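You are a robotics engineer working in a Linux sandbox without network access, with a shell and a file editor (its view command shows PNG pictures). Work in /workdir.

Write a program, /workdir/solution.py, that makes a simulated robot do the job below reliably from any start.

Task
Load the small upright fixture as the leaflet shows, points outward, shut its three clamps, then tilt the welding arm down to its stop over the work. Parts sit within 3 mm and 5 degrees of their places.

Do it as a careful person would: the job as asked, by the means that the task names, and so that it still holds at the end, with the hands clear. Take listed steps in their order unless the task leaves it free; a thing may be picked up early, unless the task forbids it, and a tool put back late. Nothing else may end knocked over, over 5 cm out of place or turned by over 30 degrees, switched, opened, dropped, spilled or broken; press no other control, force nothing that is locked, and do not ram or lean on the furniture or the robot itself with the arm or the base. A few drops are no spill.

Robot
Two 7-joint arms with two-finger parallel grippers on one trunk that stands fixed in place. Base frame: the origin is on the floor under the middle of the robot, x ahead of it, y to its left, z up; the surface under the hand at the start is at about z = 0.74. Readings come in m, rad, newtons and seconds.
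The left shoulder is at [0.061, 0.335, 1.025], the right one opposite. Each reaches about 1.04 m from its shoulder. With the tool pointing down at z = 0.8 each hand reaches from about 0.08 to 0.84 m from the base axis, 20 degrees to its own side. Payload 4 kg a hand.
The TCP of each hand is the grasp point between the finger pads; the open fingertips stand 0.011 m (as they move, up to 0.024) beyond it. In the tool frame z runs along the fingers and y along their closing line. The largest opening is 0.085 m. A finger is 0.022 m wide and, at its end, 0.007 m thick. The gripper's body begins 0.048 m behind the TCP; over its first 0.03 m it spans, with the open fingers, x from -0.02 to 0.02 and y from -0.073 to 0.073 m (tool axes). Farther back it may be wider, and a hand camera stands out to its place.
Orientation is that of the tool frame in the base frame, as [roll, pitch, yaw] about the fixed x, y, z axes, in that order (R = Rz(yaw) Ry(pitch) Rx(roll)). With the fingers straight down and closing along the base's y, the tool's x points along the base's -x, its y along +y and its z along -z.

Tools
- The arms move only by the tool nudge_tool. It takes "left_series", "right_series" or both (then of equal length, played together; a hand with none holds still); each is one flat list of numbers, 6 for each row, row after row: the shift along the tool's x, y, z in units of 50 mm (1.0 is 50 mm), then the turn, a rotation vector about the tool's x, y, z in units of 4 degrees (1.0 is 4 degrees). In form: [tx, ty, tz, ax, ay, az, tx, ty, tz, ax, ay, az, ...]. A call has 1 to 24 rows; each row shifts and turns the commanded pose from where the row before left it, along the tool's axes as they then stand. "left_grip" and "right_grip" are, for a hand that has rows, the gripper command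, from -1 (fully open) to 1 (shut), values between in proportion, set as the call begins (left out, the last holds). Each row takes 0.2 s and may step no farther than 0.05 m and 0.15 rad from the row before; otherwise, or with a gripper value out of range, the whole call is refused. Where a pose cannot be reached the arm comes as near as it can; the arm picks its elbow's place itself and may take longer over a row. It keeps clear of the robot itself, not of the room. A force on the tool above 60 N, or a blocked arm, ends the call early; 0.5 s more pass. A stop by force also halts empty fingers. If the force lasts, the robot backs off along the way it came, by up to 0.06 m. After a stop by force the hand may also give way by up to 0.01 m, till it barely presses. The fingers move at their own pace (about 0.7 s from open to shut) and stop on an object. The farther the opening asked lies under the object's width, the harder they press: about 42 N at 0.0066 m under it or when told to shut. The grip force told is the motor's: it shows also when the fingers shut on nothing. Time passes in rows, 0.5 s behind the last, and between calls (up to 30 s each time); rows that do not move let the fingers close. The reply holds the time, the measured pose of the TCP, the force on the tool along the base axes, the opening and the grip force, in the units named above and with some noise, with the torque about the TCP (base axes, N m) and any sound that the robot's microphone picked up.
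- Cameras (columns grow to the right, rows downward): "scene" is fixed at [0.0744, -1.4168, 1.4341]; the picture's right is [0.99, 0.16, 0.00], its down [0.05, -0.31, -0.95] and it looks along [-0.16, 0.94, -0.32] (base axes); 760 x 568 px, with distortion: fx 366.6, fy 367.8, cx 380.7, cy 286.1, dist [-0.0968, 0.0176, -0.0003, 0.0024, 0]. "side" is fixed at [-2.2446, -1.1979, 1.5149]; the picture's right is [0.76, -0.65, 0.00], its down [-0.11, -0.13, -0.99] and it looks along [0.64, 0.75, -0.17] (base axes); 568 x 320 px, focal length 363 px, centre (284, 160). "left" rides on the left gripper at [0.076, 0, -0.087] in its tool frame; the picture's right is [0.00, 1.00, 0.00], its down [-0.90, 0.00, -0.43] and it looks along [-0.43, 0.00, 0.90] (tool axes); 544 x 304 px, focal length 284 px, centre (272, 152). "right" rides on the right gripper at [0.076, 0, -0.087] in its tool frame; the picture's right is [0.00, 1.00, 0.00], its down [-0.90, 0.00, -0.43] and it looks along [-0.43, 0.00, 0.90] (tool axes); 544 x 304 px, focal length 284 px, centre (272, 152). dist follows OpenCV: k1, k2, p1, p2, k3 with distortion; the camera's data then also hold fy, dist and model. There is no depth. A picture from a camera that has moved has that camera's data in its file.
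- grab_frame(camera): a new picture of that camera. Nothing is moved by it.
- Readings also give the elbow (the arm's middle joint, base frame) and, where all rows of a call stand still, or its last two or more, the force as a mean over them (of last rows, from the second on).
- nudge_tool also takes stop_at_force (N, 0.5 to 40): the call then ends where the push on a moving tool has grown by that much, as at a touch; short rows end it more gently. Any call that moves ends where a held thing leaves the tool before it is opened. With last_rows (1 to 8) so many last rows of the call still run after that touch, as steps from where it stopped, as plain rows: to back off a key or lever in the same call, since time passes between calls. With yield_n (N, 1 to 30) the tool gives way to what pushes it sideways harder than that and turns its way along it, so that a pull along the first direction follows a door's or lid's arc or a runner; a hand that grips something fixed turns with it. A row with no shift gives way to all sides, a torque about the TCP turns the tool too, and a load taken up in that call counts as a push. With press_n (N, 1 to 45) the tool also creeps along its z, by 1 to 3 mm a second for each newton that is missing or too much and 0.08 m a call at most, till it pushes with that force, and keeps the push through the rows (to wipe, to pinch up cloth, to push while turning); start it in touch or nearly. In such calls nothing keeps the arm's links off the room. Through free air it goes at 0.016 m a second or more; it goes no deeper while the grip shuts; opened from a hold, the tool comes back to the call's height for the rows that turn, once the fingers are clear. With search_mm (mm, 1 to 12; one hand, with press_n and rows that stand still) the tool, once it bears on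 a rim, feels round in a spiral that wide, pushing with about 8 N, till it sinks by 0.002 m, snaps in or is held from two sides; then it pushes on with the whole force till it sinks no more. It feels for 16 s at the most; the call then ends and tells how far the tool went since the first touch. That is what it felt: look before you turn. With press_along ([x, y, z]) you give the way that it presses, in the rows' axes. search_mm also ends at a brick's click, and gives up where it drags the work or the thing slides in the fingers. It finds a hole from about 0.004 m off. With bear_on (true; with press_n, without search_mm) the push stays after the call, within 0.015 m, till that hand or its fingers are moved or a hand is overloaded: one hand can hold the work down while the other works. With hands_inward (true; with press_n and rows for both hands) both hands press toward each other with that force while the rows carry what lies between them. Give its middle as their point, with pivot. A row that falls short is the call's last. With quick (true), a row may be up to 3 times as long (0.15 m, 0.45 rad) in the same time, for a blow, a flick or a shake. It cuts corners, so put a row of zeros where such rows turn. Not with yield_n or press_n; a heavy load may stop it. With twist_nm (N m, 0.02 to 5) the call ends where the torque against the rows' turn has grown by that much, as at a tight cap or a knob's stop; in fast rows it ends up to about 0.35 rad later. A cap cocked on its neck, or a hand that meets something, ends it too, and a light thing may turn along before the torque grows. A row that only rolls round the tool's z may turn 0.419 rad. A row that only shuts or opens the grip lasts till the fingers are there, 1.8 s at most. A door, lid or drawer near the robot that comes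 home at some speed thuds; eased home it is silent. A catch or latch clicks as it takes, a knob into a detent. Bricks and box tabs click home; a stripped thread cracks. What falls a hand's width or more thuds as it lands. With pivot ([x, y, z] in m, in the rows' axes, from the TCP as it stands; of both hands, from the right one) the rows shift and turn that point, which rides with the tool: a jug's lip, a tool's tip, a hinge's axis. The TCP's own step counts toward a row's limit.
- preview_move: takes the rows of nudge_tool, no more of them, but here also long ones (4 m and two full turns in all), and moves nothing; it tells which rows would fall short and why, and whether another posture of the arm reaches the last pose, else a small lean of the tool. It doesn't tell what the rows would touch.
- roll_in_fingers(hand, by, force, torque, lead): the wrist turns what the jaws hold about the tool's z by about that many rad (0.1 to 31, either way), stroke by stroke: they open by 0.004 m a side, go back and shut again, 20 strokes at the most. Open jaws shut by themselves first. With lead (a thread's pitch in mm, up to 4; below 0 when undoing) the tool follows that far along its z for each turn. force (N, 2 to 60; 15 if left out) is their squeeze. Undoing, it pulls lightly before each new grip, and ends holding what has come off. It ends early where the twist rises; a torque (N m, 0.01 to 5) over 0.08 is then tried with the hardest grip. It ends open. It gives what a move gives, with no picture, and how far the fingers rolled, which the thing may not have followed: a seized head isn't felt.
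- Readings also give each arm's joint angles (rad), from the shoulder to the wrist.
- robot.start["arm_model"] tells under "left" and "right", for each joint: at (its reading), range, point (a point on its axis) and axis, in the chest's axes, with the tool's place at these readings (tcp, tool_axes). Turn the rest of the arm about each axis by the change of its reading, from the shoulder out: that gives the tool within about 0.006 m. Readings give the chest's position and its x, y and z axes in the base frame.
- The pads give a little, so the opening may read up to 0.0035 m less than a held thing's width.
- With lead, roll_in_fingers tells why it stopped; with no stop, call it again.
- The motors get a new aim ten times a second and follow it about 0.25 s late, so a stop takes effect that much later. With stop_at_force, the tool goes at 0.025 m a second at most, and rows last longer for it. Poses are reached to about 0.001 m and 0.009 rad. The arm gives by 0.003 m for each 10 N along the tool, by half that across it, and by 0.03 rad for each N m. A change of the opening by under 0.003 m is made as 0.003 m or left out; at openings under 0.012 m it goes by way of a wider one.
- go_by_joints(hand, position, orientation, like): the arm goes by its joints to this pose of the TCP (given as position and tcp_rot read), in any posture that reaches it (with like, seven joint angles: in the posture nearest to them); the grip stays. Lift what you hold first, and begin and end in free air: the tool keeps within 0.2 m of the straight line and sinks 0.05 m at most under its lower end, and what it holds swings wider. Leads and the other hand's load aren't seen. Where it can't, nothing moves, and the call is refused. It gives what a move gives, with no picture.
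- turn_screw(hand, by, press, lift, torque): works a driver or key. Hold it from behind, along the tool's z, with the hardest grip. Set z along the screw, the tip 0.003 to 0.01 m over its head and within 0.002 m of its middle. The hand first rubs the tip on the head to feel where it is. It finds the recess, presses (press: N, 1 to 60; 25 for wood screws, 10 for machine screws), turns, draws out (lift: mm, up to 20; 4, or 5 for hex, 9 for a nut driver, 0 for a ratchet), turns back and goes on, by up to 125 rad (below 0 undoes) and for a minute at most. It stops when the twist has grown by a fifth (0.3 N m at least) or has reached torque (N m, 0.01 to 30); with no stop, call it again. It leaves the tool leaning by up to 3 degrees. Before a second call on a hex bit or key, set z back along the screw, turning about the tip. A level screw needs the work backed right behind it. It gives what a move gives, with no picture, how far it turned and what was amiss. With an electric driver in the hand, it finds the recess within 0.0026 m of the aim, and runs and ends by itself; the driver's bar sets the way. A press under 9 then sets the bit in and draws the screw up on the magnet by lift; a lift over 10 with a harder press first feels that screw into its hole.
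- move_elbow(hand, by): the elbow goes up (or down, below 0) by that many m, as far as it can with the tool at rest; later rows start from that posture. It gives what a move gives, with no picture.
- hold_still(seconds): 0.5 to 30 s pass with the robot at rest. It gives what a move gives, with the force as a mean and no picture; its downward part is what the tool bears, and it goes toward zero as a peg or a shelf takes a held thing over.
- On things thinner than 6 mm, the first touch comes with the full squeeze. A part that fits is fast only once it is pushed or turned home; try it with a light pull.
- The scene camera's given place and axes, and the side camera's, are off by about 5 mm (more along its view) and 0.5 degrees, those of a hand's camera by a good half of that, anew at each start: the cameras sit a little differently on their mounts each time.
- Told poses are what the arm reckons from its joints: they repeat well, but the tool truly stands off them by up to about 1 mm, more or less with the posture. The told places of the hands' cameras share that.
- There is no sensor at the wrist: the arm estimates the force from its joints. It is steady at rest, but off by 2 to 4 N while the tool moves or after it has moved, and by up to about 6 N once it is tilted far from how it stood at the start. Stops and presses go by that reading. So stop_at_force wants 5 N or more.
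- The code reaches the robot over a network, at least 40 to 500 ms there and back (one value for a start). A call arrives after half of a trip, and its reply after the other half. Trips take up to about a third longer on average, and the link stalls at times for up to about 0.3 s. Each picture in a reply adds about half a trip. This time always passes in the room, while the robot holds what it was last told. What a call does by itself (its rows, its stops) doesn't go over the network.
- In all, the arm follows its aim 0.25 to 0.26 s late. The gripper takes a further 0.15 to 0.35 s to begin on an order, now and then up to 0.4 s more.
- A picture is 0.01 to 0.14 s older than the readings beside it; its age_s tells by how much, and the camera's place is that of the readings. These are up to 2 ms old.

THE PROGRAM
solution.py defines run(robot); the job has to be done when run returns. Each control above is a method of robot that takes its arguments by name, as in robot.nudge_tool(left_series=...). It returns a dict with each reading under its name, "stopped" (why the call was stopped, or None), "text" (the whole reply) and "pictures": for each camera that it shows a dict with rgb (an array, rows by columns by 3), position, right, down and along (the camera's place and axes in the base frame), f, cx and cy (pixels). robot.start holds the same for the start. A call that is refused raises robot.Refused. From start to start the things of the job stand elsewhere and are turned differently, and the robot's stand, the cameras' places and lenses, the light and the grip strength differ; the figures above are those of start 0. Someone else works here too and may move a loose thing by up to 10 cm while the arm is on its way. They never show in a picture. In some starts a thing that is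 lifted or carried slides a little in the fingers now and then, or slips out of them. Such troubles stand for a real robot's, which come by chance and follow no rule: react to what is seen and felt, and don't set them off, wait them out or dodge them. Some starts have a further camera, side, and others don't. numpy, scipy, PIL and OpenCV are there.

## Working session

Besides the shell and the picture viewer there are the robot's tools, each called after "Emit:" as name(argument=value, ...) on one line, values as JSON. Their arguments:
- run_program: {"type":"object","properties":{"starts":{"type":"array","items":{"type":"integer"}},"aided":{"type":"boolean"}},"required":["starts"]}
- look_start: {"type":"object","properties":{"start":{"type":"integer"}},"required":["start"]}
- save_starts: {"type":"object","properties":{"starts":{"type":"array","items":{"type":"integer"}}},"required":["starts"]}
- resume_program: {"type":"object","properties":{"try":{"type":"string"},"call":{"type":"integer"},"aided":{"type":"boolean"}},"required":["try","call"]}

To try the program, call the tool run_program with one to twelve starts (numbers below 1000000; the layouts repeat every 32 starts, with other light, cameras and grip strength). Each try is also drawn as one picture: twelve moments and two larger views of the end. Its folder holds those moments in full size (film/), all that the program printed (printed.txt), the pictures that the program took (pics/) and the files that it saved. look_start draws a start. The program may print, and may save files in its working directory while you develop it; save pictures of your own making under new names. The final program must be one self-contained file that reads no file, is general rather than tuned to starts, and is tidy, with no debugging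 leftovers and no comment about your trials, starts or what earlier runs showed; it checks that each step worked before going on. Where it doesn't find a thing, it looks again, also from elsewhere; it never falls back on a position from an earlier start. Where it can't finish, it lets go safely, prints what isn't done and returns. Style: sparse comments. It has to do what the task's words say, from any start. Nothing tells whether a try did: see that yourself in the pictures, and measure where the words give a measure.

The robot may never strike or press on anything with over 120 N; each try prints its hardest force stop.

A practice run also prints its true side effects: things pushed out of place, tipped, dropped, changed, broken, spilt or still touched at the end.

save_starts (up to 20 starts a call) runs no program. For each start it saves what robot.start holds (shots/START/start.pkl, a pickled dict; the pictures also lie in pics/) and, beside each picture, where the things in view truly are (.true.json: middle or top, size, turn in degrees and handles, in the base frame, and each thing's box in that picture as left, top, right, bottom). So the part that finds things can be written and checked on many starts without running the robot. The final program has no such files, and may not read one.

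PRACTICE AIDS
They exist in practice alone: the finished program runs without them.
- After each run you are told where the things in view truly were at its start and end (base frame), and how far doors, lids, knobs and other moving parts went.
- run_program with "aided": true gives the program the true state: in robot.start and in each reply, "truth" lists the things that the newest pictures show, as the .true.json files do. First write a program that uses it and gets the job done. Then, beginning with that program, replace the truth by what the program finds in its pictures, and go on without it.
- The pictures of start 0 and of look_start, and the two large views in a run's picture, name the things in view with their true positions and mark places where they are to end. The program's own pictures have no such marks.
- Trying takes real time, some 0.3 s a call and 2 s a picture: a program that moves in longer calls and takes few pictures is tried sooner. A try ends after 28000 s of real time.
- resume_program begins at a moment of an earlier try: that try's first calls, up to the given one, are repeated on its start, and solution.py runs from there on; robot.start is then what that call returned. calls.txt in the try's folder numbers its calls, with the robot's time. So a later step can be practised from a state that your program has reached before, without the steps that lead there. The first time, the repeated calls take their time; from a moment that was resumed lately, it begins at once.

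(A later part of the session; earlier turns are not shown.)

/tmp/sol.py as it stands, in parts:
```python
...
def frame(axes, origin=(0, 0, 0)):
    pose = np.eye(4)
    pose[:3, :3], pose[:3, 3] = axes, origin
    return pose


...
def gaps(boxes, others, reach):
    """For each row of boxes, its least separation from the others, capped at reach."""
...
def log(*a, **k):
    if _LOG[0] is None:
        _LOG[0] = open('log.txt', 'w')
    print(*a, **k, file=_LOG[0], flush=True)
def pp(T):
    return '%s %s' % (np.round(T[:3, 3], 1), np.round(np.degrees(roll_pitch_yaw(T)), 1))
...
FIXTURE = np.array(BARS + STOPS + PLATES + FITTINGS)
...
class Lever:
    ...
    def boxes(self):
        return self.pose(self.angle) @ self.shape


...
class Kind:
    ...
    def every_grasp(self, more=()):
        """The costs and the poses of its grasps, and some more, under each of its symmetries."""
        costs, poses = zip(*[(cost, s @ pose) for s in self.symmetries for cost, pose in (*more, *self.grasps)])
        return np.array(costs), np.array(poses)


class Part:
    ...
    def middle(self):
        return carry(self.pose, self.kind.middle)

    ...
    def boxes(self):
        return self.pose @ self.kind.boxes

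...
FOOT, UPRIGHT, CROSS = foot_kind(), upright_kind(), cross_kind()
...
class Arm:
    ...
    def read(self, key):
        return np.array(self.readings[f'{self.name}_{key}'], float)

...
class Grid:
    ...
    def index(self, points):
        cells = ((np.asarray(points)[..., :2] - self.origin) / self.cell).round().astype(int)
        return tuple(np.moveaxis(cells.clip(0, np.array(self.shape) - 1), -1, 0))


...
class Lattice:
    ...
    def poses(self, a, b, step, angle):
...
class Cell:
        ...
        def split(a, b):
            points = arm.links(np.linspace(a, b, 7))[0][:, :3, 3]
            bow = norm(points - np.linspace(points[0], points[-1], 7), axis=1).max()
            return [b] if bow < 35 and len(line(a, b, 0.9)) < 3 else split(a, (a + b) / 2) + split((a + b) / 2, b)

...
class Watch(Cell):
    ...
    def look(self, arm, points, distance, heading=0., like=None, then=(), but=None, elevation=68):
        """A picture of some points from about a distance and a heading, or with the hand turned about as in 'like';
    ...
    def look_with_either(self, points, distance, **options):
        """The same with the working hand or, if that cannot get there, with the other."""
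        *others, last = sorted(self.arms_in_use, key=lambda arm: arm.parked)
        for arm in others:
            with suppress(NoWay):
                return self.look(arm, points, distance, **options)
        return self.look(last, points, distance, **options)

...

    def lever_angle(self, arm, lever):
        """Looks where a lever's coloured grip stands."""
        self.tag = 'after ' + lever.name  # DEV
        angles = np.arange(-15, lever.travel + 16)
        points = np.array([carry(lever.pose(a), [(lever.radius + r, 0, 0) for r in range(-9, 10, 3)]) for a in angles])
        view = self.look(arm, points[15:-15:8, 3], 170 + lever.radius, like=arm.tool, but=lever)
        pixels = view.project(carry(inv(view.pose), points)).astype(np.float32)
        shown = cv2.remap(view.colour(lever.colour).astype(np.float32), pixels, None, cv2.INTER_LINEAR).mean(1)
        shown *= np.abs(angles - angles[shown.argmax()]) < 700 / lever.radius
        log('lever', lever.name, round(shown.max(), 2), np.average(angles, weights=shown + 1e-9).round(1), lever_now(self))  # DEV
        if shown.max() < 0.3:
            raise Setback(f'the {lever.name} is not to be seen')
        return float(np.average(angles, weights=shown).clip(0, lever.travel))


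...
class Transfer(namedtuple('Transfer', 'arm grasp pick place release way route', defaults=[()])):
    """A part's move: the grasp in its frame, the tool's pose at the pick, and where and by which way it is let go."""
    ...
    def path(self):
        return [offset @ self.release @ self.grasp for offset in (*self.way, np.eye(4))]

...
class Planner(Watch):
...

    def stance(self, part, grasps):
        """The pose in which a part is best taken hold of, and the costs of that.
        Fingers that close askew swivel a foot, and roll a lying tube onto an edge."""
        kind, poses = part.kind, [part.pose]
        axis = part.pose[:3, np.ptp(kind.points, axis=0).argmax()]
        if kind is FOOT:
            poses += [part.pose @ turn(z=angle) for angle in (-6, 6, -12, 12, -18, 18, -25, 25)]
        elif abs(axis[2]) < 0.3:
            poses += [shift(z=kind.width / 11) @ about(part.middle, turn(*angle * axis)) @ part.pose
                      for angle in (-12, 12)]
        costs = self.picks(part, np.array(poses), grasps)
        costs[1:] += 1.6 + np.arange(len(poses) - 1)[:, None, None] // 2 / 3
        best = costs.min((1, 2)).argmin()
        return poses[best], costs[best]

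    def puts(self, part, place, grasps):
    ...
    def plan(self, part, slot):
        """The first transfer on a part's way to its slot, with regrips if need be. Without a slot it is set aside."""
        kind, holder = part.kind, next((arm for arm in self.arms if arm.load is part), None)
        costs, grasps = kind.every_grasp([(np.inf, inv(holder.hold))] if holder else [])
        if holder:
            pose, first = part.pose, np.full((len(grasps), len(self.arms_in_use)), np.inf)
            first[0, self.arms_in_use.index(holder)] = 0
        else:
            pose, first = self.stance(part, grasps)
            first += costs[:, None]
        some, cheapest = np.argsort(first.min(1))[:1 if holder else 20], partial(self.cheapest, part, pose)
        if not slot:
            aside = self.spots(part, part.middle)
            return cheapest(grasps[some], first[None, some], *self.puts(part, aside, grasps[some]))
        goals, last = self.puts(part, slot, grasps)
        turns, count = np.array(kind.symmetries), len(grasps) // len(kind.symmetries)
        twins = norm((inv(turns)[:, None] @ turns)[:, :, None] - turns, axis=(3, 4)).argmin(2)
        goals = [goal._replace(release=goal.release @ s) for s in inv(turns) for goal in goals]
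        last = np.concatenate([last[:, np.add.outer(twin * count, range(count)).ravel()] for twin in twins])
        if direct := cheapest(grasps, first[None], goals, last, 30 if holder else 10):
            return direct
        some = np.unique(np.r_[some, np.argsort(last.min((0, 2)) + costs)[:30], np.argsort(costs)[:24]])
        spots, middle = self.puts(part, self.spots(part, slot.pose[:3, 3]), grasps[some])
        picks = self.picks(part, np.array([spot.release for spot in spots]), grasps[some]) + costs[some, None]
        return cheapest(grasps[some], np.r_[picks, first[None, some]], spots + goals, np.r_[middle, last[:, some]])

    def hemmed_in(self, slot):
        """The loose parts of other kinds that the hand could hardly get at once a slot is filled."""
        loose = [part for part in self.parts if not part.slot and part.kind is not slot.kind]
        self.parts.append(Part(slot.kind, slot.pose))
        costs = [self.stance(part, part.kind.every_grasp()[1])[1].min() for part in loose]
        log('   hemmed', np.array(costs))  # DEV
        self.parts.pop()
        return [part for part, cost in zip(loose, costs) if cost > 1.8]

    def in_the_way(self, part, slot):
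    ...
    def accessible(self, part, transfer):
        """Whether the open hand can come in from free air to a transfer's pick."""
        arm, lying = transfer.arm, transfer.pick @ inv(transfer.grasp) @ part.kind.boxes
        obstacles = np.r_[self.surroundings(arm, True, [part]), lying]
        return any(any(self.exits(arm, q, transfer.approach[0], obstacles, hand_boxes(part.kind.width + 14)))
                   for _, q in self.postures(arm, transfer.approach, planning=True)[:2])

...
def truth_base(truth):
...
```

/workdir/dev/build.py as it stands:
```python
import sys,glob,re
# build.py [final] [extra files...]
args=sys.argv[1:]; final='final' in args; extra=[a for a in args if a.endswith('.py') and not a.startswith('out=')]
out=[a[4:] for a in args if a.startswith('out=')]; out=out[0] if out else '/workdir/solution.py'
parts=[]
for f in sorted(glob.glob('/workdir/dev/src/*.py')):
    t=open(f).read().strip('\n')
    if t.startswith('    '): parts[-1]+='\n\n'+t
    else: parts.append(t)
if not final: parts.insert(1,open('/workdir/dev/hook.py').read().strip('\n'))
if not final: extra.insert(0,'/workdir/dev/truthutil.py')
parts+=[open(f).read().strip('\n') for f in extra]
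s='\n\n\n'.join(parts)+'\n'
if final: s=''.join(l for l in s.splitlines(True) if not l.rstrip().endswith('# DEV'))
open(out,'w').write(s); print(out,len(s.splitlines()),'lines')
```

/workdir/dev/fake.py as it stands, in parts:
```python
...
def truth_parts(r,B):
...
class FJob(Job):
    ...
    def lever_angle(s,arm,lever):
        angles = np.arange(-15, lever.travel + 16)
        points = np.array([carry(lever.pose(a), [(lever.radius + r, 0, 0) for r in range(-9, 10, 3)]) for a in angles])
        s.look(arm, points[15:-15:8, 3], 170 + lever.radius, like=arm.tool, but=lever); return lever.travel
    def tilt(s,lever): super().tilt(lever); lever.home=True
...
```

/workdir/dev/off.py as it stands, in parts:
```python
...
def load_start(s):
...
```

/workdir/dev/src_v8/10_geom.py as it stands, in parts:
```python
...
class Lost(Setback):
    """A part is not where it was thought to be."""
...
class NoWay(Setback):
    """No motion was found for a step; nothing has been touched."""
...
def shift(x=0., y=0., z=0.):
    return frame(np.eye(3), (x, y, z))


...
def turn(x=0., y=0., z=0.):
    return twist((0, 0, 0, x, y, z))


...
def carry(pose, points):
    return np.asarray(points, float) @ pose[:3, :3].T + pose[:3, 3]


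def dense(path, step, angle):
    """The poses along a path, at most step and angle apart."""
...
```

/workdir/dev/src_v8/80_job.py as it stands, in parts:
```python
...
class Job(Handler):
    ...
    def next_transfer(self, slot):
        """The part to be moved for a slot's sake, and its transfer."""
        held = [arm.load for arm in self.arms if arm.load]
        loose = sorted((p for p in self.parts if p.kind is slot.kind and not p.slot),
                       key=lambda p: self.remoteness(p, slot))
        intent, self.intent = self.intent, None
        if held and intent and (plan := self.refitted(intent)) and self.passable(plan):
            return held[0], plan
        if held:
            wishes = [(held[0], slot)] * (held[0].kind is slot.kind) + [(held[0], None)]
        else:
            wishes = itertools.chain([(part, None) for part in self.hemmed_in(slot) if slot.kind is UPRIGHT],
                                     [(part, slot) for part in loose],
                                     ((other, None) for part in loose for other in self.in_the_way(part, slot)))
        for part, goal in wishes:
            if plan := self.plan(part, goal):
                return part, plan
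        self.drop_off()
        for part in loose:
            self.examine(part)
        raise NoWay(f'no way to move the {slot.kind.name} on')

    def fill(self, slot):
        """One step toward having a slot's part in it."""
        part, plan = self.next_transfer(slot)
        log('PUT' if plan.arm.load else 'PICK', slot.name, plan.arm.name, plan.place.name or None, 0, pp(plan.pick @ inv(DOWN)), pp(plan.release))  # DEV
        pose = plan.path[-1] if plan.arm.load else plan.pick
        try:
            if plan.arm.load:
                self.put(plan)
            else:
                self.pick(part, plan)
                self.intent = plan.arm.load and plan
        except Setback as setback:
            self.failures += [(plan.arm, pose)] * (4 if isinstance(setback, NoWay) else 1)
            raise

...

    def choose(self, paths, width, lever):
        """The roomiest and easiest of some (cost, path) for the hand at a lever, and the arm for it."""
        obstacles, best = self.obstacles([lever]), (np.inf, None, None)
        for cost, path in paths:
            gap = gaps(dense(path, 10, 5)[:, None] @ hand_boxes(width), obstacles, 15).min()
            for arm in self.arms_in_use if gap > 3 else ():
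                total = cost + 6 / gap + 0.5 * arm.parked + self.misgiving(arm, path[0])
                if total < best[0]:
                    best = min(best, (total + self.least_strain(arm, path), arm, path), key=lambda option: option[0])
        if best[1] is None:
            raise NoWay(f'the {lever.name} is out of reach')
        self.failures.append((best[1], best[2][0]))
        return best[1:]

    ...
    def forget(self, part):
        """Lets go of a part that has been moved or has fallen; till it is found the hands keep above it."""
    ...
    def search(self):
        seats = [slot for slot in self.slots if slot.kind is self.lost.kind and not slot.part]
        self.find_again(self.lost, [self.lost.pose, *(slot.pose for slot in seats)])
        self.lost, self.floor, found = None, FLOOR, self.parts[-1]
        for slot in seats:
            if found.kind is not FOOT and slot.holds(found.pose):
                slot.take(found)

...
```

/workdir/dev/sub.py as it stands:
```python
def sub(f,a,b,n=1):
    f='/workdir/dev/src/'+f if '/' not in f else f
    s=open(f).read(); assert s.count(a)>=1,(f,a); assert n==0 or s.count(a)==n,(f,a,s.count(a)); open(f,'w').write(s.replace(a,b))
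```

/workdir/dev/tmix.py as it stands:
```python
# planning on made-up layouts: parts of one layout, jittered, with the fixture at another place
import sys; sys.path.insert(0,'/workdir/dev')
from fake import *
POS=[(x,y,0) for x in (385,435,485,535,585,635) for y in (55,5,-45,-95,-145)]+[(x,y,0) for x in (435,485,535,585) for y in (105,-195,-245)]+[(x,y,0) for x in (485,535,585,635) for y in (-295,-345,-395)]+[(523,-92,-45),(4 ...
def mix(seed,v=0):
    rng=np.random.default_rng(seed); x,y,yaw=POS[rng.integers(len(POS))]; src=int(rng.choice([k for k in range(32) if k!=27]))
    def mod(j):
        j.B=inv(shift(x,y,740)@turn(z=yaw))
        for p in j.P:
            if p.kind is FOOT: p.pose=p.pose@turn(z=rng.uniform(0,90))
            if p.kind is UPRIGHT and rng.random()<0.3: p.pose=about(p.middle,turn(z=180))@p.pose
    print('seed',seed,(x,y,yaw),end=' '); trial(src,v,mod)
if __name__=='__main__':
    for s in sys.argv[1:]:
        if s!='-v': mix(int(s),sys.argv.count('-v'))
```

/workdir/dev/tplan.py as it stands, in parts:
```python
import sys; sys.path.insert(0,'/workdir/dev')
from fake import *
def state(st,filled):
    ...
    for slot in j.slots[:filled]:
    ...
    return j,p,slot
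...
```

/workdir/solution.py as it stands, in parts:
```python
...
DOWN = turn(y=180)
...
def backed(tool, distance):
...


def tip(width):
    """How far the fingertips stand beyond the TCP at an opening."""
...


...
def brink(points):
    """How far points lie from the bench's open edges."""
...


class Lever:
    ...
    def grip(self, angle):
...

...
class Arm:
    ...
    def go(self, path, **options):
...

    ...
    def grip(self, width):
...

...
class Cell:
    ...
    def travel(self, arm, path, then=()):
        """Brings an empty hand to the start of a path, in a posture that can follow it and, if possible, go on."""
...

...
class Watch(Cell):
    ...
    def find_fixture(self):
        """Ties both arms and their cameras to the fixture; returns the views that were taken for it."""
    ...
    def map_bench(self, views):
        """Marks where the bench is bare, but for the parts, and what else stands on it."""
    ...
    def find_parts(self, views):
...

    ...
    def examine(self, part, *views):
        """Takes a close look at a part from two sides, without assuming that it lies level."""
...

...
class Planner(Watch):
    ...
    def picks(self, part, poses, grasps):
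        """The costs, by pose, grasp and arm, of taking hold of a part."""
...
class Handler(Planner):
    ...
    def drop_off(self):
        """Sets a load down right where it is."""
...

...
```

```bash
grep -v '^$' /tmp/mix1.txt | sed -E 's/parts 5 //; s/calls=[0-9]+ swings=[0-9]+ pics=[0-9]+ //' | sort -k2 -n | cut -c1-200
```

```text
seed 1 (635, -145, 0) 15 t=574 cpu=27 l> l> l_ r> l_ l> l> |
seed 2 (635, -295, 0) 8 t=628 cpu=34 r> r> r_ r> r_ r_ r> r_ r> |
seed 3 (585, -395, 0) load the left foot: no way to move the foot on|load the left foot: no way to move the foot on|load the left foot: no way to move the foot on|load the left foot: no way to move th
seed 4 (535, -295, 0) 30 t=544 cpu=28 r> r> r_ r> r_ r> r> |
seed 5 (585, -245, 0) 24 t=634 cpu=33 r> r_ l> l_ r> r_ r> r> |
seed 6 (635, -45, 0) 16 t=677 cpu=41 l> r> l_ r> l_ l> l> |
seed 7 (558, -57, -45) 19 t=668 cpu=60 r> l> l_ l_ l> l_ l_ l> l> |
seed 8 (485, -395, 0) 10 t=714 cpu=52 r> r_ l> r_ r> r_ r> r_ r> |
seed 9 (635, 5, 0) 26 t=642 cpu=37 r> r_ r> l_ l> l_ l> l> |
seed 10 (585, -295, 0) 30 t=582 cpu=31 r> r> r_ r> r_ r> r> |
seed 11 (435, -95, 0) 3 t=622 cpu=42 l> r> r_ r> r_ r> r> |
seed 12 (535, -195, 0) 7 t=567 cpu=37 r> l> l_ r> r_ r> r> |
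seed 13 (488, -57, -45) 26 t=697 cpu=43 r> r> l_ l> l_ l> l> |
seed 14 (435, -145, 0) 25 t=563 cpu=37 l> r> l_ l> l_ l> l> |
seed 15 (488, -127, -45) 21 t=682 cpu=43 l> r> r_ r> l_ l> l> |
seed 16 (485, 105, 0) 17 t=640 cpu=40 r> r> r_ r> l_ l> l> |
seed 17 (535, -295, 0) 26 t=590 cpu=31 r> r> r_ r> r_ r> r> |
seed 18 (488, -57, -45) 12 t=698 cpu=41 r> l> l_ l> l_ l> l> |
seed 19 (535, 105, 0) 13 t=583 cpu=34 r> r> l_ l> l_ l> l> |
seed 20 (488, -57, -45) 8 t=717 cpu=36 l> r> l_ l> l_ l_ l> l_ l> |
seed 21 (535, -95, 0) 24 t=586 cpu=36 l> r_ l> l_ l> l_ l> l> |
seed 22 (535, -395, 0) 11 t=562 cpu=33 r> r> r_ r> r_ r> r> |
seed 23 (385, -45, 0) 21 t=631 cpu=43 l> r> r_ l> l_ l> l> |
seed 24 (585, -95, 0) 10 t=613 cpu=36 r> r> l_ l> l_ l> l_ l> |
seed 25 (435, -195, 0) tilt the welding arm: no place to look from|4 t=743 cpu=60 l> r_ l> l_ r> r_ r> l> ! |
seed 26 (635, -395, 0) 15 t=529 cpu=25 r> r> r_ r> r_ r> r> |
seed 27 (385, 55, 0) 21 t=652 cpu=42 l> r> r_ r> l_ l> r> |
seed 28 (585, -245, 0) 26 t=639 cpu=34 r> r_ l> r_ r> r_ r> r> |
seed 29 (488, -127, -45) 1 t=658 cpu=45 r_ r> l> l_ l> l_ l> l> |
seed 30 (435, 5, 0) 7 t=523 cpu=29 l> l> l_ l> l_ l> l> |
seed 31 (485, -195, 0) 28 t=731 cpu=56 r_ l> r_ l> l_ r> r_ r> r_ r> |
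seed 32 (523, -92, -45) 4 t=602 cpu=32 r> r> l_ l> l_ l> r> |
seed 33 (523, -92, -45) 13 t=731 cpu=48 l> l> l_ r_ r> l_ l_ l> l> |
seed 34 (385, -95, 0) 0 t=701 cpu=50 r_ l> r> l_ l_ l> l_ l> l> |
seed 35 (435, 5, 0) 10 t=721 cpu=44 l> r> l_ l> r_ l> l_ l> |
seed 36 (585, -95, 0) 5 t=637 cpu=38 l> r> l_ l> l_ l> l_ l> |
seed 37 (435, -145, 0) shut the right clamp: out of reach|21 t=710 cpu=46 r_ l> r> r_ r> r_ r> r> ! |
seed 38 (535, 55, 0) 15 t=545 cpu=24 l> l> l_ l> l_ l> l> |
seed 39 (500, 60, 45) 15 t=646 cpu=34 r> l> r_ l> l_ l> l> |
seed 40 (485, -195, 0) 22 t=704 cpu=52 l> r_ l> l_ r> r_ r> r> |
seed 41 (585, -245, 0) 30 t=574 cpu=27 r> l> l_ r> r_ r> r> |
seed 42 (435, 55, 0) 23 t=616 cpu=42 r> r> l_ l> l_ l> r> |
seed 43 (435, -195, 0) tilt the welding arm: no place to look from|20 t=766 cpu=64 l> r_ l> l_ r> l_ l> l_ l> ! |
seed 44 (585, -245, 0) 3 t=618 cpu=34 r> r> r_ l_ r> r_ r> r> |
seed 45 (488, -127, -45) 17 t=650 cpu=40 r> r> r_ l> l_ l_ l> l> |
seed 46 (435, -195, 0) tilt the welding arm: no place to look from|29 t=712 cpu=55 r_ l> l> l_ r> l_ l> l> ! |
seed 47 (435, 5, 0) 22 t=668 cpu=48 l> r> l_ l> l_ l> l> |
seed 48 (435, -95, 0) 12 t=554 cpu=39 l> r> l_ l> l_ l> l> |
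```

```bash
cd /workdir; export NOBUILD=1 OMP_NUM_THREADS=1 OPENBLAS_NUM_THREADS=1; timeout 200 python -W ignore dev/tmix.py 3 -v | cut -c1-160 | awk '/SETBACK/{n++} n<1' | grep -v searched | awk '/trial/{t++; if(t%12) next} {print}' | tail -32; cat > /tmp/t.py <<'E'
import sys; sys.path.insert(0,'/workdir/dev')
from tmix import *
rng=np.random.default_rng(3); x,y,yaw=POS[rng.integers(len(POS))]; src=int(rng.choice([k for k in range(32) if k!=27])); print(src)
r=load_start(src); B=truth_base(r.truth)
for p in truth_parts(r,B): print(p.kind.name,p.middle.round())
E
python -W ignore /tmp/t.py
```

```text
  6.9    trial 0 right [-110.5  186.    30.6] [  0.  50. 150.] [-12.1 -75.2  60.4] [ -0.  50. 180.] 18.5 inf [1]
  7.0    trial 0 right [125.8 -78.5  32.4] [  0.  -11.  152.3] [122.4 118.8  32.4] [ -0. -11. -60.] 130.2 inf [0]
  7.2    trial 0 right [125.8 -78.5  32.4] [  0.  -11.  152.3] [ 153.2 -125.6   32.4] [  0. -11.  30.] 136.5 inf [0]
  7.4    trial 0 right [ -53.2 -224.3   31.5] [  -0.    45.  -173.6] [-11.3 -75.2  61.3] [ -0.  45. 180.] 6.6 1.1 (0, 1)
  7.8    chain 12 [('right', array([  0., -75.,  30.]), 7.3)]
  7.8 PICK right foot right right foot 0 [ -53.2 -224.3   31.5] [  -0.    45.  -173.6] [  0.  -75.2  29.8] [ -0.  -0. -90.]
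  8.6 PUT right foot right right foot 0 [ -53.2 -224.3   31.5] [  -0.    45.  -173.6] [  0.  -75.2  29.8] [ -0.  -0. -90.]
  8.7 slot right foot [ 0. -0.  0.] 0.0
  8.8    hemmed [0.25 0.25 0.25]
 10.6    trial 0 right [ 130.2 -193.7   31.5] [  -0.   45. -150.] [-11.3  75.2  61.3] [  -0.   45. -180.] 8.7 inf [1]
 10.7    trial 0 right [125.8 -78.5  32.4] [  0.  -11.  152.3] [-84.  215.2  32.4] [ -0. -11. -90.] 18.3 inf [0]
 10.8    trial 0 left [-93.8 217.7  31.5] [ -0.  45. 150.] [-11.3  75.2  61.3] [  -0.   45. -180.] 7.1 0.5 (0, 1)
 11.0    trial 0 left [-78.3 221.8  31.5] [ 0. 45. 60.] [-11.3  75.2  61.3] [  -0.   45. -180.] 7.4 0.9 (0, 1)
 11.1    trial 0 right [ -91.5 -220.    33.1] [ -0. -27.  -0.] [-7.5 75.2 62.9] [ -0. -27.   0.] 8.5 0.1 (0, 1)
 11.3    trial 0 right [125.8 -78.5  32.4] [  0.  -11.  152.3] [-87.2 212.   32.4] [ -0. -11.  -0.] 49.0 inf [0]
 11.4    trial 0 right [125.8 -78.5  32.4] [  0.  -11.  152.3] [-103.2 -108.    32.4] [ -0. -11.  -0.] 54.8 inf [0]
 11.6    trial 0 right [125.8 -78.5  32.4] [  0.   11.  -27.7] [-100.  -104.8   32.4] [ 0. 11. 90.] 62.8 inf [0]
 11.7    trial 0 right [125.8 -78.5  32.4] [  0.   11.  -27.7] [  57.2 -237.6   32.4] [  -0.   11. -150.] 70.2 inf [0]
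 11.8    trial 0 right [  53.5 -239.7   33.1] [  0. -27.  30.] [-7.5 75.2 62.9] [ -0. -27.   0.] 10.2 -0.1 (0, 1)
 12.0    trial 0 right [181.5 135.7  33.1] [  0. -27. -30.] [-7.5 75.2 62.9] [ -0. -27.  -0.] 9.2 0.0 (0, 1)
 12.1    trial 0 right [ 117.5 -255.7   33.1] [ -0. -27.  30.] [-7.5 75.2 62.9] [ -0. -27.  -0.] 10.6 -0.1 (0, 1)
 12.3    trial 0 right [ -89.7 -210.2   31.5] [ -0.  45. 120.] [-11.3  75.2  61.3] [  -0.   45. -180.] 12.6 inf [1]
 12.5    trial 0 right [125.8 -78.5  32.4] [  0.   11.  -27.7] [120.8 116.   32.4] [ -0.  11. 180.] 110.8 inf [0]
 12.6    trial 0 right [ -93.8 -225.7   31.5] [  -0.   45. -150.] [-11.3  75.2  61.3] [ -0.  45. 180.] 16.4 inf [1]
 12.8    trial 0 right [ -93.8 -225.7   31.5] [  -0.   45. -150.] [-11.3  75.2  61.3] [  -0.   45. -180.] 20.4 inf [1]
 12.9    trial 0 right [125.8 -78.5  32.4] [  0.   11.  -27.7] [121.2 117.6  32.4] [ -0.  11. 150.] 129.5 inf [0]
 13.0    trial 0 right [ 152.3 -130.5   33.1] [ -0. -27.  60.] [-7.5 75.2 62.9] [ -0. -27.  -0.] 26.9 1.3 (0, 1)
 13.2    trial 0 right [ -89.7 -210.2   31.5] [  0.  45. 120.] [-11.3  75.2  61.3] [ -0.  45. 180.] 33.1 1.5 (0, 1)
 13.3    trial 0 right [125.8 -78.5  32.4] [  0.  -11.  152.3] [  -1.2 -237.6   32.4] [  0. -11. 150.] 139.0 inf [0]
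 13.5    trial 0 right [ 150.6 -127.1   33.1] [  -0.   22. -150.] [ 134.6 -191.1   33.1] [  -0.   22. -150.] 26.9 -0.2 (0, 1)
 13.6    trial 0 right [ -93.  -225.2   32.2] [   0.   40. -150.] [-10.4  75.2  62. ] [   0.   40. -180.] 47.9 1.4 (0, 1)
load the left foot: no way to move the foot on
2
foot [123. -77.  11.]
upright [ 89. 208.  12.]
foot [ -42. -223.   11.]
upright [ 15. 281.  12.]
cross tube [-105.    3.   10.]
```

```bash
cd /workdir; python - <<'E'
import sys; sys.path.insert(0,'dev')
from sub import sub
sub('70_handle.py','''    def stance(self, part, grasps):
        """The pose in which a part is best taken hold of, and the costs of that.
''','''    def stances(self, part, grasps):
        """The poses in which a part can be taken hold of, the best first, each with the costs of that.
''')
sub('70_handle.py','''        best = costs.min((1, 2)).argmin()
        return poses[best], costs[best]
''','''        return [(poses[k], costs[k]) for k in costs.min((1, 2)).argsort() if costs[k].min() < np.inf]
''')
sub('70_handle.py','''        kind, holder = part.kind, next((arm for arm in self.arms if arm.load is part), None)
        costs, grasps = kind.every_grasp([(np.inf, inv(holder.hold))] if holder else [])
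        if holder:
            pose, first = part.pose, np.full((len(grasps), len(self.arms_in_use)), np.inf)
            first[0, self.arms_in_use.index(holder)] = 0
        else:
            pose, first = self.stance(part, grasps)
            first += costs[:, None]
        some, cheapest = np.argsort(first.min(1))[:1 if holder else 20], partial(self.cheapest, part, pose)
''','''        holder = next((arm for arm in self.arms if arm.load is part), None)
        costs, grasps = part.kind.every_grasp([(np.inf, inv(holder.hold))] if holder else [])
        if holder:
            starts = [(part.pose, np.full((len(grasps), len(self.arms_in_use)), np.inf))]
            starts[0][1][0, self.arms_in_use.index(holder)] = 0
        else:
            starts = [(pose, first + costs[:, None]) for pose, first in self.stances(part, grasps)[:4]]
        plans = (self.plan_from(part, *start, slot, costs, grasps, bool(holder)) for start in starts)
        return next(filter(None, plans), None)

    def plan_from(self, part, pose, first, slot, costs, grasps, held):
        """The same from one pose of the part; first holds the costs, by grasp and arm, of having it in the hand."""
        kind, cheapest = part.kind, partial(self.cheapest, part, pose)
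        some = np.argsort(first.min(1))[:1 if held else 20]
''')
sub('70_handle.py',"30 if holder else 10","30 if held else 10")
sub('70_handle.py','''        costs = [self.stance(part, part.kind.every_grasp()[1])[1].min() for part in loose]
        log('   hemmed', np.array(costs))  # DEV
        self.parts.pop()
        return [part for part, cost in zip(loose, costs) if cost > 1.8]
''','''        hemmed = [part for part in loose
                  if all(costs.min() > 1.8 for _, costs in self.stances(part, part.kind.every_grasp()[1]))]
        self.parts.pop()
        return hemmed
''')
sub('65_look.py','''    def lever_angle(self, arm, lever):''','''    def lever_angle(self, arm, lever):''')
sub('65_look.py',"view = self.look(arm, points[15:-15:8, 3], 170 + lever.radius, like=arm.tool, but=lever)","view = self.look_with_either(points[15:-15:8, 3], 170 + lever.radius, like=arm.tool, but=lever)")
sub('/workdir/dev/fake.py',"s.look(arm, points[15:-15:8, 3]","s.look_with_either(points[15:-15:8, 3]")
E
grep -n "stance(" dev/*.py dev/src/*.py | head; cat dev/tpush.py; python dev/build.py out=/tmp/sol.py; export NOBUILD=1 OMP_NUM_THREADS=1 OPENBLAS_NUM_THREADS=1; echo 3 25 43 46 | tr ' ' '\n' | xargs -P2 -I{} sh -c 'timeout 250 python -W ignore dev/tmix.py {} 2>&1 | tr "\n" "|" | cut -c1-260; echo'
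```

```text
dev/fake.py:94:    except Exception as e: trial.exc=e; err=traceback.format_exc(limit=-4) if not isinstance(e,Setback) else repr(e)+' '+' '.join(x.name for x in traceback.extract_tb(e.__traceback__))
dev/final_v7.py:329:    def viewing_distance(self):
dev/final_v7.py:1614:        view = self.look(arm, part.outline(), part.viewing_distance(), like=like, then=then, but=part)
dev/final_v7.py:1622:        look = partial(self.look_with_either, part.outline(), part.viewing_distance(), but=part, elevation=45)
dev/final_v7.py:1789:    def stance(self, part, grasps):
dev/final_v7.py:1852:            pose, first = self.stance(part, grasps)
dev/final_v7.py:1874:        costs = [self.stance(part, part.kind.every_grasp()[1])[1].min() for part in loose]
dev/final_v7.py:2162:            self.failures += [(plan.arm, pose)] * (4 if isinstance(setback, NoWay) else 1)
dev/final_v8.py:329:    def viewing_distance(self):
dev/final_v8.py:1614:        view = self.look(arm, part.outline(), part.viewing_distance(), like=like, then=then, but=part)
# can a pushed part be taken hold of?  tpush.py n layouts...
import sys; sys.path.insert(0,'/workdir/dev')
from tplan import *
sol._LOG[0]=open('/dev/null','w')
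def pushed(j,p,rng):
    for _ in range(200):
        d,a=rng.uniform(40,100),rng.uniform(0,2*np.pi); q=Part(p.kind,shift(d*np.cos(a),d*np.sin(a))@p.pose)
        if brink(q.middle)>25 and gaps(q.boxes()[None],j.obstacles([p])[:-1],9)[0]>3: return q.pose
def able(j,p):
    costs,grasps=p.kind.every_grasp(); pose,first=j.stance(p,grasps); first=first+costs[:,None]
    for n in np.argsort(first.ravel())[:25]:
        g,a=divmod(n,2)
        if not np.isfinite(first[g,a]): break
        t=Transfer(j.arms_in_use[a],grasps[g],pose@grasps[g],None,None,None)
        if j.accessible(p,t): return first[g,a]
    return np.inf
if __name__=='__main__':
  N={}
  for st in map(int,sys.argv[2:]):
    rng=np.random.default_rng(st)
    j,_,_=state(st,0)
    for a in j.arms: j.park(a)
    for kind,filled in ((FOOT,0),(UPRIGHT,2),(CROSS,4))[:int(os.environ.get("KINDS",3))]:
        for slot in j.slots[:filled]:
            if not slot.part:
                p=min((p for p in j.parts if p.kind is slot.kind and not p.slot),key=lambda p:j.remoteness(p,slot)); p.pose=slot.pose; slot.take(p)
        for p in [p for p in j.parts if p.kind is kind]:
            home=p.pose
            for _ in range(int(sys.argv[1])):
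                p.pose=home; pose=pushed(j,p,rng)
                if pose is None: continue
                p.pose=pose; c=able(j,p); N.setdefault(kind.name,[]).append(c)
                if not np.isfinite(c): print(st,kind.name,p.middle[:2].round(),round(math.degrees(math.atan2(*(p.pose[1::-1,0 if kind is FOOT else 2 if kind is UPRIGHT else 1]))))%180,'gap',gaps(p.boxes()[None],j.obstacles([p])[:-1],50).round(),flush=True)
            p.pose=home
  print({k:(len(v),int(np.isinf(v).sum())) for k,v in N.items()})
/tmp/sol.py 2452 lines
seed 3 (585, -395, 0) 2 parts 5 t=647 calls=276 swings=29 pics=64 cpu=43 r_ r> r> r_ r> r_ r> r_ r> |

seed 25 (435, -195, 0) 4 parts 5 t=765 calls=311 swings=76 pics=60 cpu=60 l> r_ l> l_ r> r_ r> l> |

seed 43 (435, -195, 0) 20 parts 5 t=782 calls=325 swings=77 pics=64 cpu=64 l> r_ l> l_ r> l_ l> l_ l> |

seed 46 (435, -195, 0) 29 parts 5 t=725 calls=296 swings=60 pics=60 cpu=53 r_ l> l> l_ r> l_ l> l> |
```

```bash
cd /workdir; python - <<'E'
import sys; sys.path.insert(0,'dev')
from sub import sub
sub('/workdir/dev/tpush.py','''    costs,grasps=p.kind.every_grasp(); pose,first=j.stance(p,grasps); first=first+costs[:,None]
    for n in np.argsort(first.ravel())[:25]:
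        g,a=divmod(n,2)
        if not np.isfinite(first[g,a]): break
        t=Transfer(j.arms_in_use[a],grasps[g],pose@grasps[g],None,None,None)
        if j.accessible(p,t): return first[g,a]
''','''    costs,grasps=p.kind.every_grasp()
    for pose,first in j.stances(p,grasps)[:4]:
      first=first+costs[:,None]
      for n in np.argsort(first.ravel())[:25]:
        g,a=divmod(n,2)
        if not np.isfinite(first[g,a]): break
        t=Transfer(j.arms_in_use[a],grasps[g],pose@grasps[g],None,None,None)
        if j.accessible(p,t): return first[g,a]
''')
E
export NOBUILD=1 OMP_NUM_THREADS=1 OPENBLAS_NUM_THREADS=1; (timeout 560 python -W ignore dev/tpush.py 20 22 23 24 25 2 > /tmp/p1.txt 2>&1 & timeout 560 python -W ignore dev/tpush.py 20 26 28 29 30 31 18 > /tmp/p2.txt 2>&1; wait); cat /tmp/p1.txt /tmp/p2.txt
```

```text
22 upright [ 64. 246.] 1 gap [6.]
22 upright [ 63. 247.] 1 gap [4.]
23 upright [ 24. 240.] 0 gap [5.]
24 upright [-56. 256.] 3 gap [6.]
24 upright [-49. 256.] 3 gap [5.]
24 upright [-15. 340.] 177 gap [8.]
24 upright [ -7. 339.] 177 gap [9.]
24 upright [-12. 340.] 177 gap [9.]
25 upright [  7. 253.] 7 gap [12.]
25 upright [ 36. 254.] 7 gap [15.]
25 upright [ 44. 262.] 7 gap [8.]
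25 upright [ 47. 260.] 8 gap [16.]
2 upright [ 19. 238.] 175 gap [13.]
2 upright [ 25. 241.] 175 gap [10.]
2 upright [ 40. 236.] 175 gap [13.]
2 upright [-44. 346.] 171 gap [5.]
2 upright [ 47. 247.] 171 gap [6.]
2 upright [ 55. 251.] 171 gap [10.]
{'foot': (200, 0), 'upright': (200, 18), 'cross tube': (100, 0)}
26 foot [-87.  -2.] 58 gap [6.]
28 upright [-37. 285.] 169 gap [10.]
28 upright [-36. 279.] 169 gap [15.]
29 upright [-61. 265.] 1 gap [10.]
29 upright [-68. 268.] 1 gap [7.]
29 upright [ 15. 261.] 8 gap [5.]
30 upright [-53. 269.] 170 gap [4.]
30 upright [-96. 271.] 177 gap [4.]
30 upright [-26. 345.] 177 gap [10.]
30 upright [-50. 270.] 177 gap [6.]
31 cross tube [-61.  44.] 91 gap [4.]
31 cross tube [-60.  41.] 91 gap [3.]
18 upright [ 57. 271.] 14 gap [10.]
{'foot': (240, 1), 'upright': (240, 10), 'cross tube': (120, 2)}
```

```bash
cd /workdir; grep -l "is not where it was" runs/*/printed.txt | wc -l; cat runs/*/printed.txt | grep "is not where it was" | sed 's/.*: //' | sort | uniq -c; cat > /tmp/t.py <<'E'
import sys,re,glob; sys.path.insert(0,'/workdir/dev')
from off import *
K={'foot':FOOT,'upright':UPRIGHT,'cross tube':CROSS}
def parse(l):
    m=re.match(r'part (foot|upright|cross tube) \[([^\]]*)\] \[([^\]]*)\]',l)
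    if not m: return None
    p=np.array(m[2].split(),float); r=np.array(m[3].split(),float)
    return Part(K[m[1]],frame(Rotation.from_euler('xyz',r,degrees=True).as_matrix(),p))
for f in sorted(glob.glob('/workdir/runs/0[12]*/log.txt')+glob.glob('/workdir/runs/03*/log.txt')):
    L=open(f).read().split('\n'); parts=[]; moved=None; picked=[]
    for l in L:
        if l.startswith('SETBACK') and 'not where it was' in l: moved=l
        elif l.startswith('SETBACK'): moved=None
        elif l.startswith('PUT'):
            v=np.array(re.findall(r'\[([^\]]*)\]',l)[0].split(),float)
            if parts: 
                k=min(parts,key=lambda p:norm(p.middle[:2]-v[:2]))
                if norm(k.middle[:2]-v[:2])<90: parts.remove(k)
        elif (p:=parse(l)):
            if moved:
                same=[q for q in parts if q.kind is p.kind]
                if same:
                    ang=lambda q: abs(np.dot(q.pose[:3,2 if q.kind is UPRIGHT else 1],p.pose[:3,2 if q.kind is UPRIGHT else 1]))
                    print(f.split('/')[3],p.kind.name,p.middle[:2].round(),'others',[(q.kind.name[0],int(norm(q.middle[:2]-p.middle[:2])),int(gaps(p.boxes()[None],q.boxes(),99)[0])) for q in parts if norm(q.middle[:2]-p.middle[:2])<150],'fixture',int(gaps(p.boxes()[None],FIXTURE,99)[0]))
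                moved=None
            parts.append(p)
E
grep -n "def pp" -A3 dev/hook.py; NOBUILD=1 python -W ignore /tmp/t.py
```

```text
50
      4 the cross tube is not where it was
     23 the foot is not where it was
     31 the upright is not where it was
11:def pp(T):
12-    return '%s %s' % (np.round(T[:3, 3], 1), np.round(np.degrees(roll_pitch_yaw(T)), 1))
13-def log_call(arm, control, arguments, reply):
14-    _N[0] += 1
010_start12 foot [ -0. -76.] others [('f', 116, 57)] fixture -1
010_start15 foot [-0. 75.] others [('u', 141, 98), ('c', 112, 56)] fixture 0
010_start5 foot [  0. -76.] others [('f', 134, 62)] fixture 0
013_start12 foot [ 115. -220.] others [('f', 80, 18)] fixture 46
013_start3 upright [349. 434.] others [] fixture 99
014_start4 upright [-177.  236.] others [('u', 4, -21)] fixture 99
014_start5 foot [-94. -74.] others [('f', 83, 29)] fixture 21
014_start8 upright [-110.  126.] others [('c', 127, 45), ('u', 98, 35)] fixture 53
014_start9 foot [  81. -228.] others [('f', 81, 29)] fixture 33
014_start9 upright [-171.  -90.] others [('u', 83, -25)] fixture 67
014_start9 upright [-171.  -99.] others [('u', 74, -24), ('u', 9, -25)] fixture 69
014_start9 upright [-171.  -92.] others [('u', 81, -25), ('u', 1, -24), ('u', 7, -25)] fixture 68
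014_start9 upright [-52. -66.] others [('u', 121, 91), ('u', 123, 93), ('u', 122, 91)] fixture -5
015_start14 cross tube [ -60. -116.] others [('c', 95, 15)] fixture 3
015_start4 foot [ 285. -115.] others [('f', 64, 2)] fixture 99
016_start17 upright [-74. 245.] others [('u', 90, 20)] fixture 64
016_start34 upright [ 68. 241.] others [('u', 67, 7)] fixture 59
016_start35 foot [-118. -125.] others [('f', 90, 29)] fixture 43
016_start4 upright [-24. 225.] others [('u', 0, -24), ('u', 66, 29), ('c', 146, 23)] fixture 43
016_start4 upright [-24. 225.] others [('u', 0, -24), ('u', 66, 29), ('c', 147, 23), ('u', 0, -25)] fixture 43
017_start36 foot [-101. -125.] others [('f', 95, 43)] fixture 30
017_start39 foot [-90. -32.] others [('f', 63, 5)] fixture 14
017_start40 foot [ -93. -164.] others [('f', 73, 12)] fixture 21
017_start43 upright [ 62. 251.] others [('u', 62, -9), ('u', 66, 32)] fixture 52
017_start45 upright [118. 292.] others [('u', 88, -8)] fixture 99
018_start47 upright [  3. 203.] others [('u', 126, 26)] fixture -18
018_start47 upright [  8. 193.] others [('u', 133, 35), ('u', 10, -25)] fixture -18
018_start47 upright [-20. 244.] others [('u', 109, 55), ('u', 47, -23), ('u', 58, -23)] fixture 57
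018_start50 upright [-120.  111.] others [('c', 107, 34), ('u', 46, -24)] fixture 67
018_start65 upright [ 48. 201.] others [('u', 109, 46), ('u', 76, -12)] fixture 13
019_start78 foot [ 124. -108.] others [('f', 71, 9)] fixture 41
023_start100 foot [   4. -226.] others [('f', 88, 31)] fixture 24
023_start79 foot [ -41. -230.] others [('f', 49, -4)] fixture 25
023_start84 foot [  86. -239.] others [('f', 87, 35)] fixture 50
025_start128 foot [ 197. -256.] others [('f', 52, 0)] fixture 99
025_start129 foot [ 102. -135.] others [('f', 69, 18)] fixture 17
025_start130 upright [173. -86.] others [] fixture 36
025_start131 upright [ 17. 218.] others [('u', 55, -18), ('u', 69, 30)] fixture 31
026_start117 foot [-104. -210.] others [('f', 50, -4)] fixture 51
026_start133 foot [ 187. -150.] others [('f', 75, 17)] fixture 85
026_start135 cross tube [-85.  56.] others [('c', 80, 34)] fixture 5
026_start138 foot [ 125. -101.] others [('f', 63, 2)] fixture 40
029_start23 foot [ 266. -128.] others [('f', 90, 39)] fixture 85
032_start87 upright [ 24. 255.] others [('u', 81, 31)] fixture 71
```

```bash
cd /workdir; python - <<'E'
import sys; sys.path.insert(0,'dev')
from sub import sub
sub('80_job.py','''        self.drop_off()
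        for part in loose:
            self.examine(part)
        raise NoWay''','''        self.drop_off()
        for part in loose:
            if part.examined and part.middle[2] < 20:
                self.drag_clear(part)
            self.examine(part)
        raise NoWay''')
sub('80_job.py','''    def fill(self, slot):''','''    def drag_clear(self, part):
        """Draws a lying part along under the closed fingertips, if it is easier to take hold of somewhere near."""
        things, top, paths = self.obstacles([part])[:-1], part.middle + (0, 0, part.kind.width / 2), []
        moves = np.array([shift(*carry(turn(z=a), (far, 0, 0))) for a in range(0, 360, 15) for far in (35, 65)])
        present, *costs = self.picks(part, np.r_[[np.eye(4)], moves] @ part.pose, part.kind.every_grasp()[1]).min((1, 2))
        tools = [shift(*top) @ turn(z=yaw) @ DOWN @ shift(z=-tip(0)) for yaw in range(0, 360, 45)]
        for move, cost in zip(moves, costs):
            gap = gaps(dense([np.eye(4), move], 5, 5)[:, None] @ part.boxes(), things, 9)
            if cost < present - 0.3 and gap.min() > min(3, gap[0] - 0.5) and brink(carry(move, top)) > 70:
                cost += norm(move[:3, 3]) / 200 + (9 - gap.mean()) / 5
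                paths += [(cost, [backed(tool, 45), backed(tool, 8), move @ backed(tool, 8)]) for tool in tools]
        with suppress(NoWay):
            self.drag(part, *self.choose(paths, 0, part))

    def drag(self, part, arm, path):
        move = path[2] @ inv(path[1])
        self.travel(arm, path)
        arm.grip(0)
        arm.go(path[1:2], step=5, touch=10)
        if arm.move([backed(path[1], -16)], step=2, touch=7):
            pressed = backed(arm.tool, -3)
            arm.move([pressed, move @ pressed], step=4, touch=30)
            part.pose = shift(*(arm.tool - pressed)[:2, 3]) @ part.pose
        arm.go([backed(arm.tool, 45)], step=5)
        raise Lost(part, 'had to be drawn clear')

    def fill(self, slot):''')
sub('80_job.py','''    def choose(self, paths, width, lever):
        """The roomiest and easiest of some (cost, path) for the hand at a lever, and the arm for it."""
        obstacles, best = self.obstacles([lever]), (np.inf, None, None)''','''    def choose(self, paths, width, thing):
        """The roomiest and easiest of some (cost, path) for the hand at a lever or a part, and the arm for it."""
        obstacles, best = self.obstacles([thing]), (np.inf, None, None)''')
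sub('80_job.py',"raise NoWay(f'the {lever.name} is out of reach')","raise NoWay('it is out of reach')")
E
grep -n "class Lost" -A6 dev/src/10_geom.py; grep -n "def dense" -A12 dev/src/10_geom.py; grep -n "def gaps" -A6 dev/src/10_geom.py
cat > dev/scen.py <<'E'


_work = Job.work
def _scenario(self):
    views = self.find_fixture()
    self.find_parts(views)
    self.map_bench(views)
    a, b = sorted((p for p in self.parts if p.kind is UPRIGHT), key=lambda p: p.middle[1])
    way = (b.middle - a.middle) * (1, 1, 0)
    k = next(k for k in np.arange(0, 1, 0.005) if gaps((shift(*k * way) @ a.boxes())[None], b.boxes(), 30)[0] < 4)
    move = shift(*k * way)
    log('SCENARIO', k * way, pp(a.pose), pp(b.pose))
    top = a.middle + (0, 0, 12.5)
    tools = [shift(*top) @ turn(z=yaw) @ DOWN @ shift(z=-tip(0)) for yaw in range(0, 360, 45)]
    try:
        self.drag(a, *self.choose([(0, [backed(t, 45), backed(t, 8), move @ backed(t, 8)]) for t in tools], 0, a))
    except Lost as lost:
        self.forget(lost.part)
    self.find_fixture = lambda: []
    self.map_bench = lambda views: None
    self.search()
    log('SCENARIO GAP', [gaps(p.boxes()[None], b.boxes(), 99)[0] for p in self.parts if p is not b and p.kind is UPRIGHT])
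    _work(self)
Job.work = _scenario
E
python dev/build.py; cat dev/scen.py >> solution.py
```

```text
26:class Lost(Setback):
27-    """A part is not where it was thought to be."""
28-
29-    def __init__(self, part, how='is not where it was'):
30-        super().__init__(f'the {part.kind.name} {how}')
31-        self.part = part
32-
97:def dense(path, step, angle):
98-    """The poses along a path, at most step and angle apart."""
99-    poses = [path[0]]
100-    for a, b in zip(path, path[1:]):
101-        d = change(a, b)
102-        n = max(1, int(np.ceil(max(norm(d[:3]) / step, norm(d[3:]) / angle) - 1e-6)))
103-        poses += [a @ twist(d * k / n) for k in range(1, n + 1)]
104-    return np.array(poses)
105-
106-
107-def straightened(path):
108-    """A path without the poses at which it just goes on as before."""
109-    bends = [b for a, b, c in zip(path, path[1:], path[2:]) if norm(change(a, b) - change(b, c)) > 0.01]
129:def gaps(boxes, others, reach):
130-    """For each row of boxes, its least separation from the others, capped at reach."""
131-    flat = boxes.reshape(-1, 4, 4)
132-    size, other_size = np.abs(flat[:, :3, :3]).sum(2) + reach, np.abs(others[:, :3, :3]).sum(2)
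133-    near = np.ones((len(flat), len(others)), bool)
134-    for k in range(3):
135-        near &= np.abs(flat[:, k, 3, None] - others[:, k, 3]) < size[:, k, None] + other_size[:, k]
/workdir/solution.py 2480 lines
```

Emit:
run_program(starts=[88,93], aided=true)

```text
start 88: the program ran to its end; ended at 914 s after 387 calls; force stops 0; side effects: none; picture: runs/034_start88/film.png
truly, at the start (base frame, m): spigot foot middle [0.381, -0.236, 0.751], turned 162.0 degrees; pointed upright middle [0.424, 0.235, 0.752], turned -87.0 degrees; spigot foot middle [0.608, -0.174, 0.751], turned 77.0 degrees; pointed upright middle [0.426, 0.299, 0.752], turned -93.0 degrees; short cross tube middle [0.333, 0.111, 0.75], turned 90.0 degrees; left fixture clamp lever middle [0.395, 0.139, 0.892], turned to 98.0 degrees (shut 0.0, open 98.0); left fixture clamp plunger middle [0.436, 0.123, 0.892], slid to 0.0121 (shut -0.001, open 0.014); right fixture clamp lever middle [0.395, -0.129, 0.892], turned to 98.0 degrees (shut 0.0, open 98.0); right fixture clamp plunger middle [0.436, -0.113, 0.892], slid to 0.0121 (shut -0.001, open 0.014); welding arm middle [0.559, 0.013, 0.932], turned to 0.0 degrees (shut 0.0, open 50.0); middle fixture clamp lever middle [0.376, 0.005, 0.862], turned to 98.0 degrees (shut 0.0, open 98.0); middle fixture clamp plunger middle [0.392, 0.005, 0.822], slid to 0.0121 (shut -0.001, open 0.014); clamp bridge middle [0.415, 0.388, 0.748], turned -90.0 degrees; star nut middle [0.535, 0.38, 0.751], turned -90.0 degrees; clamp bridge middle [0.415, 0.445, 0.748], turned -90.0 degrees; star nut middle [0.535, 0.445, 0.751], turned -90.0 degrees
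truly, at the end (base frame, m): spigot foot middle [0.435, -0.07, 0.781], turned -180.0 degrees; pointed upright middle [0.434, -0.07, 0.868], turned 90.0 degrees; spigot foot middle [0.435, 0.08, 0.781], turned 0.0 degrees; pointed upright middle [0.435, 0.08, 0.869], turned -90.0 degrees; short cross tube middle [0.432, 0.004, 0.82], turned 90.0 degrees
truly, parts that move: left fixture clamp lever turns from 0 (shut) to 98 (open) degrees: 98 at the start, -0 to 98 on the way, -0 at the end; left fixture clamp plunger slides from -1 (shut) to 14 (open) mm: 12.1 at the start, 0 to 12.1 on the way, 0 at the end; right fixture clamp lever turns from 0 (shut) to 98 (open) degrees: 98 at the start, -0 to 98 on the way, -0 at the end; right fixture clamp plunger slides from -1 (shut) to 14 (open) mm: 12.1 at the start, 0 to 12.1 on the way, 0 at the end; welding arm turns from 0 (shut) to 50 (open) degrees: 0 at the start, 0 to 50 on the way, 50 at the end; middle fixture clamp lever turns from 0 (shut) to 98 (open) degrees: 98 at the start, -0 to 98 on the way, -0 at the end; middle fixture clamp plunger slides from -1 (shut) to 14 (open) mm: 12.1 at the start, 0 to 12.1 on the way, 0 at the end
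The fixture is loaded and clamped, the welding arm is down.

start 93: the program ran to its end; ended at 1002 s after 453 calls; force stops 0; side effects: none; picture: runs/034_start93/film.png
truly, at the start (base frame, m): spigot foot middle [0.66, -0.198, 0.751], turned 44.0 degrees; pointed upright middle [0.507, 0.124, 0.752], turned -89.0 degrees; spigot foot middle [0.448, -0.316, 0.751], turned 158.0 degrees; pointed upright middle [0.526, 0.217, 0.752], turned -82.0 degrees; short cross tube middle [0.436, -0.002, 0.75], turned 115.0 degrees; right fixture clamp lever middle [0.495, -0.229, 0.892], turned to 98.0 degrees (shut 0.0, open 98.0); right fixture clamp plunger middle [0.536, -0.212, 0.892], slid to 0.0121 (shut -0.001, open 0.014); left fixture clamp lever middle [0.495, 0.039, 0.892], turned to 98.0 degrees (shut 0.0, open 98.0); left fixture clamp plunger middle [0.536, 0.023, 0.892], slid to 0.0121 (shut -0.001, open 0.014); middle fixture clamp lever middle [0.476, -0.095, 0.862], turned to 98.0 degrees (shut 0.0, open 98.0); welding arm middle [0.659, -0.087, 0.932], turned to 0.0 degrees (shut 0.0, open 50.0); middle fixture clamp plunger middle [0.492, -0.095, 0.822], slid to 0.0121 (shut -0.001, open 0.014); clamp bridge middle [0.515, 0.288, 0.748], turned -90.0 degrees; clamp bridge middle [0.515, 0.345, 0.748], turned -90.0 degrees; star nut middle [0.635, 0.28, 0.751], turned -90.0 degrees
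truly, at the end (base frame, m): spigot foot middle [0.535, -0.17, 0.781], turned 0.0 degrees; pointed upright middle [0.535, -0.17, 0.869], turned 90.0 degrees; spigot foot middle [0.535, -0.019, 0.781], turned 180.0 degrees; pointed upright middle [0.535, -0.02, 0.869], turned -90.0 degrees; short cross tube middle [0.532, -0.095, 0.82], turned 90.0 degrees
truly, parts that move: right fixture clamp lever turns from 0 (shut) to 98 (open) degrees: 98 at the start, -0 to 98 on the way, -0 at the end; right fixture clamp plunger slides from -1 (shut) to 14 (open) mm: 12.1 at the start, 0 to 12.1 on the way, 0 at the end; left fixture clamp lever turns from 0 (shut) to 98 (open) degrees: 98 at the start, -0 to 98 on the way, -0 at the end; left fixture clamp plunger slides from -1 (shut) to 14 (open) mm: 12.1 at the start, 0 to 12.1 on the way, 0 at the end; middle fixture clamp lever turns from 0 (shut) to 98 (open) degrees: 98 at the start, -0 to 98 on the way, -0 at the end; welding arm turns from 0 (shut) to 50 (open) degrees: 0 at the start, 0 to 50 on the way, 50 at the end; middle fixture clamp plunger slides from -1 (shut) to 14 (open) mm: 12.1 at the start, 0 to 12.1 on the way, 0 at the end
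load the left foot: the foot slipped out
load the left upright: the upright slipped out
The fixture is loaded and clamped, the welding arm is down.
```

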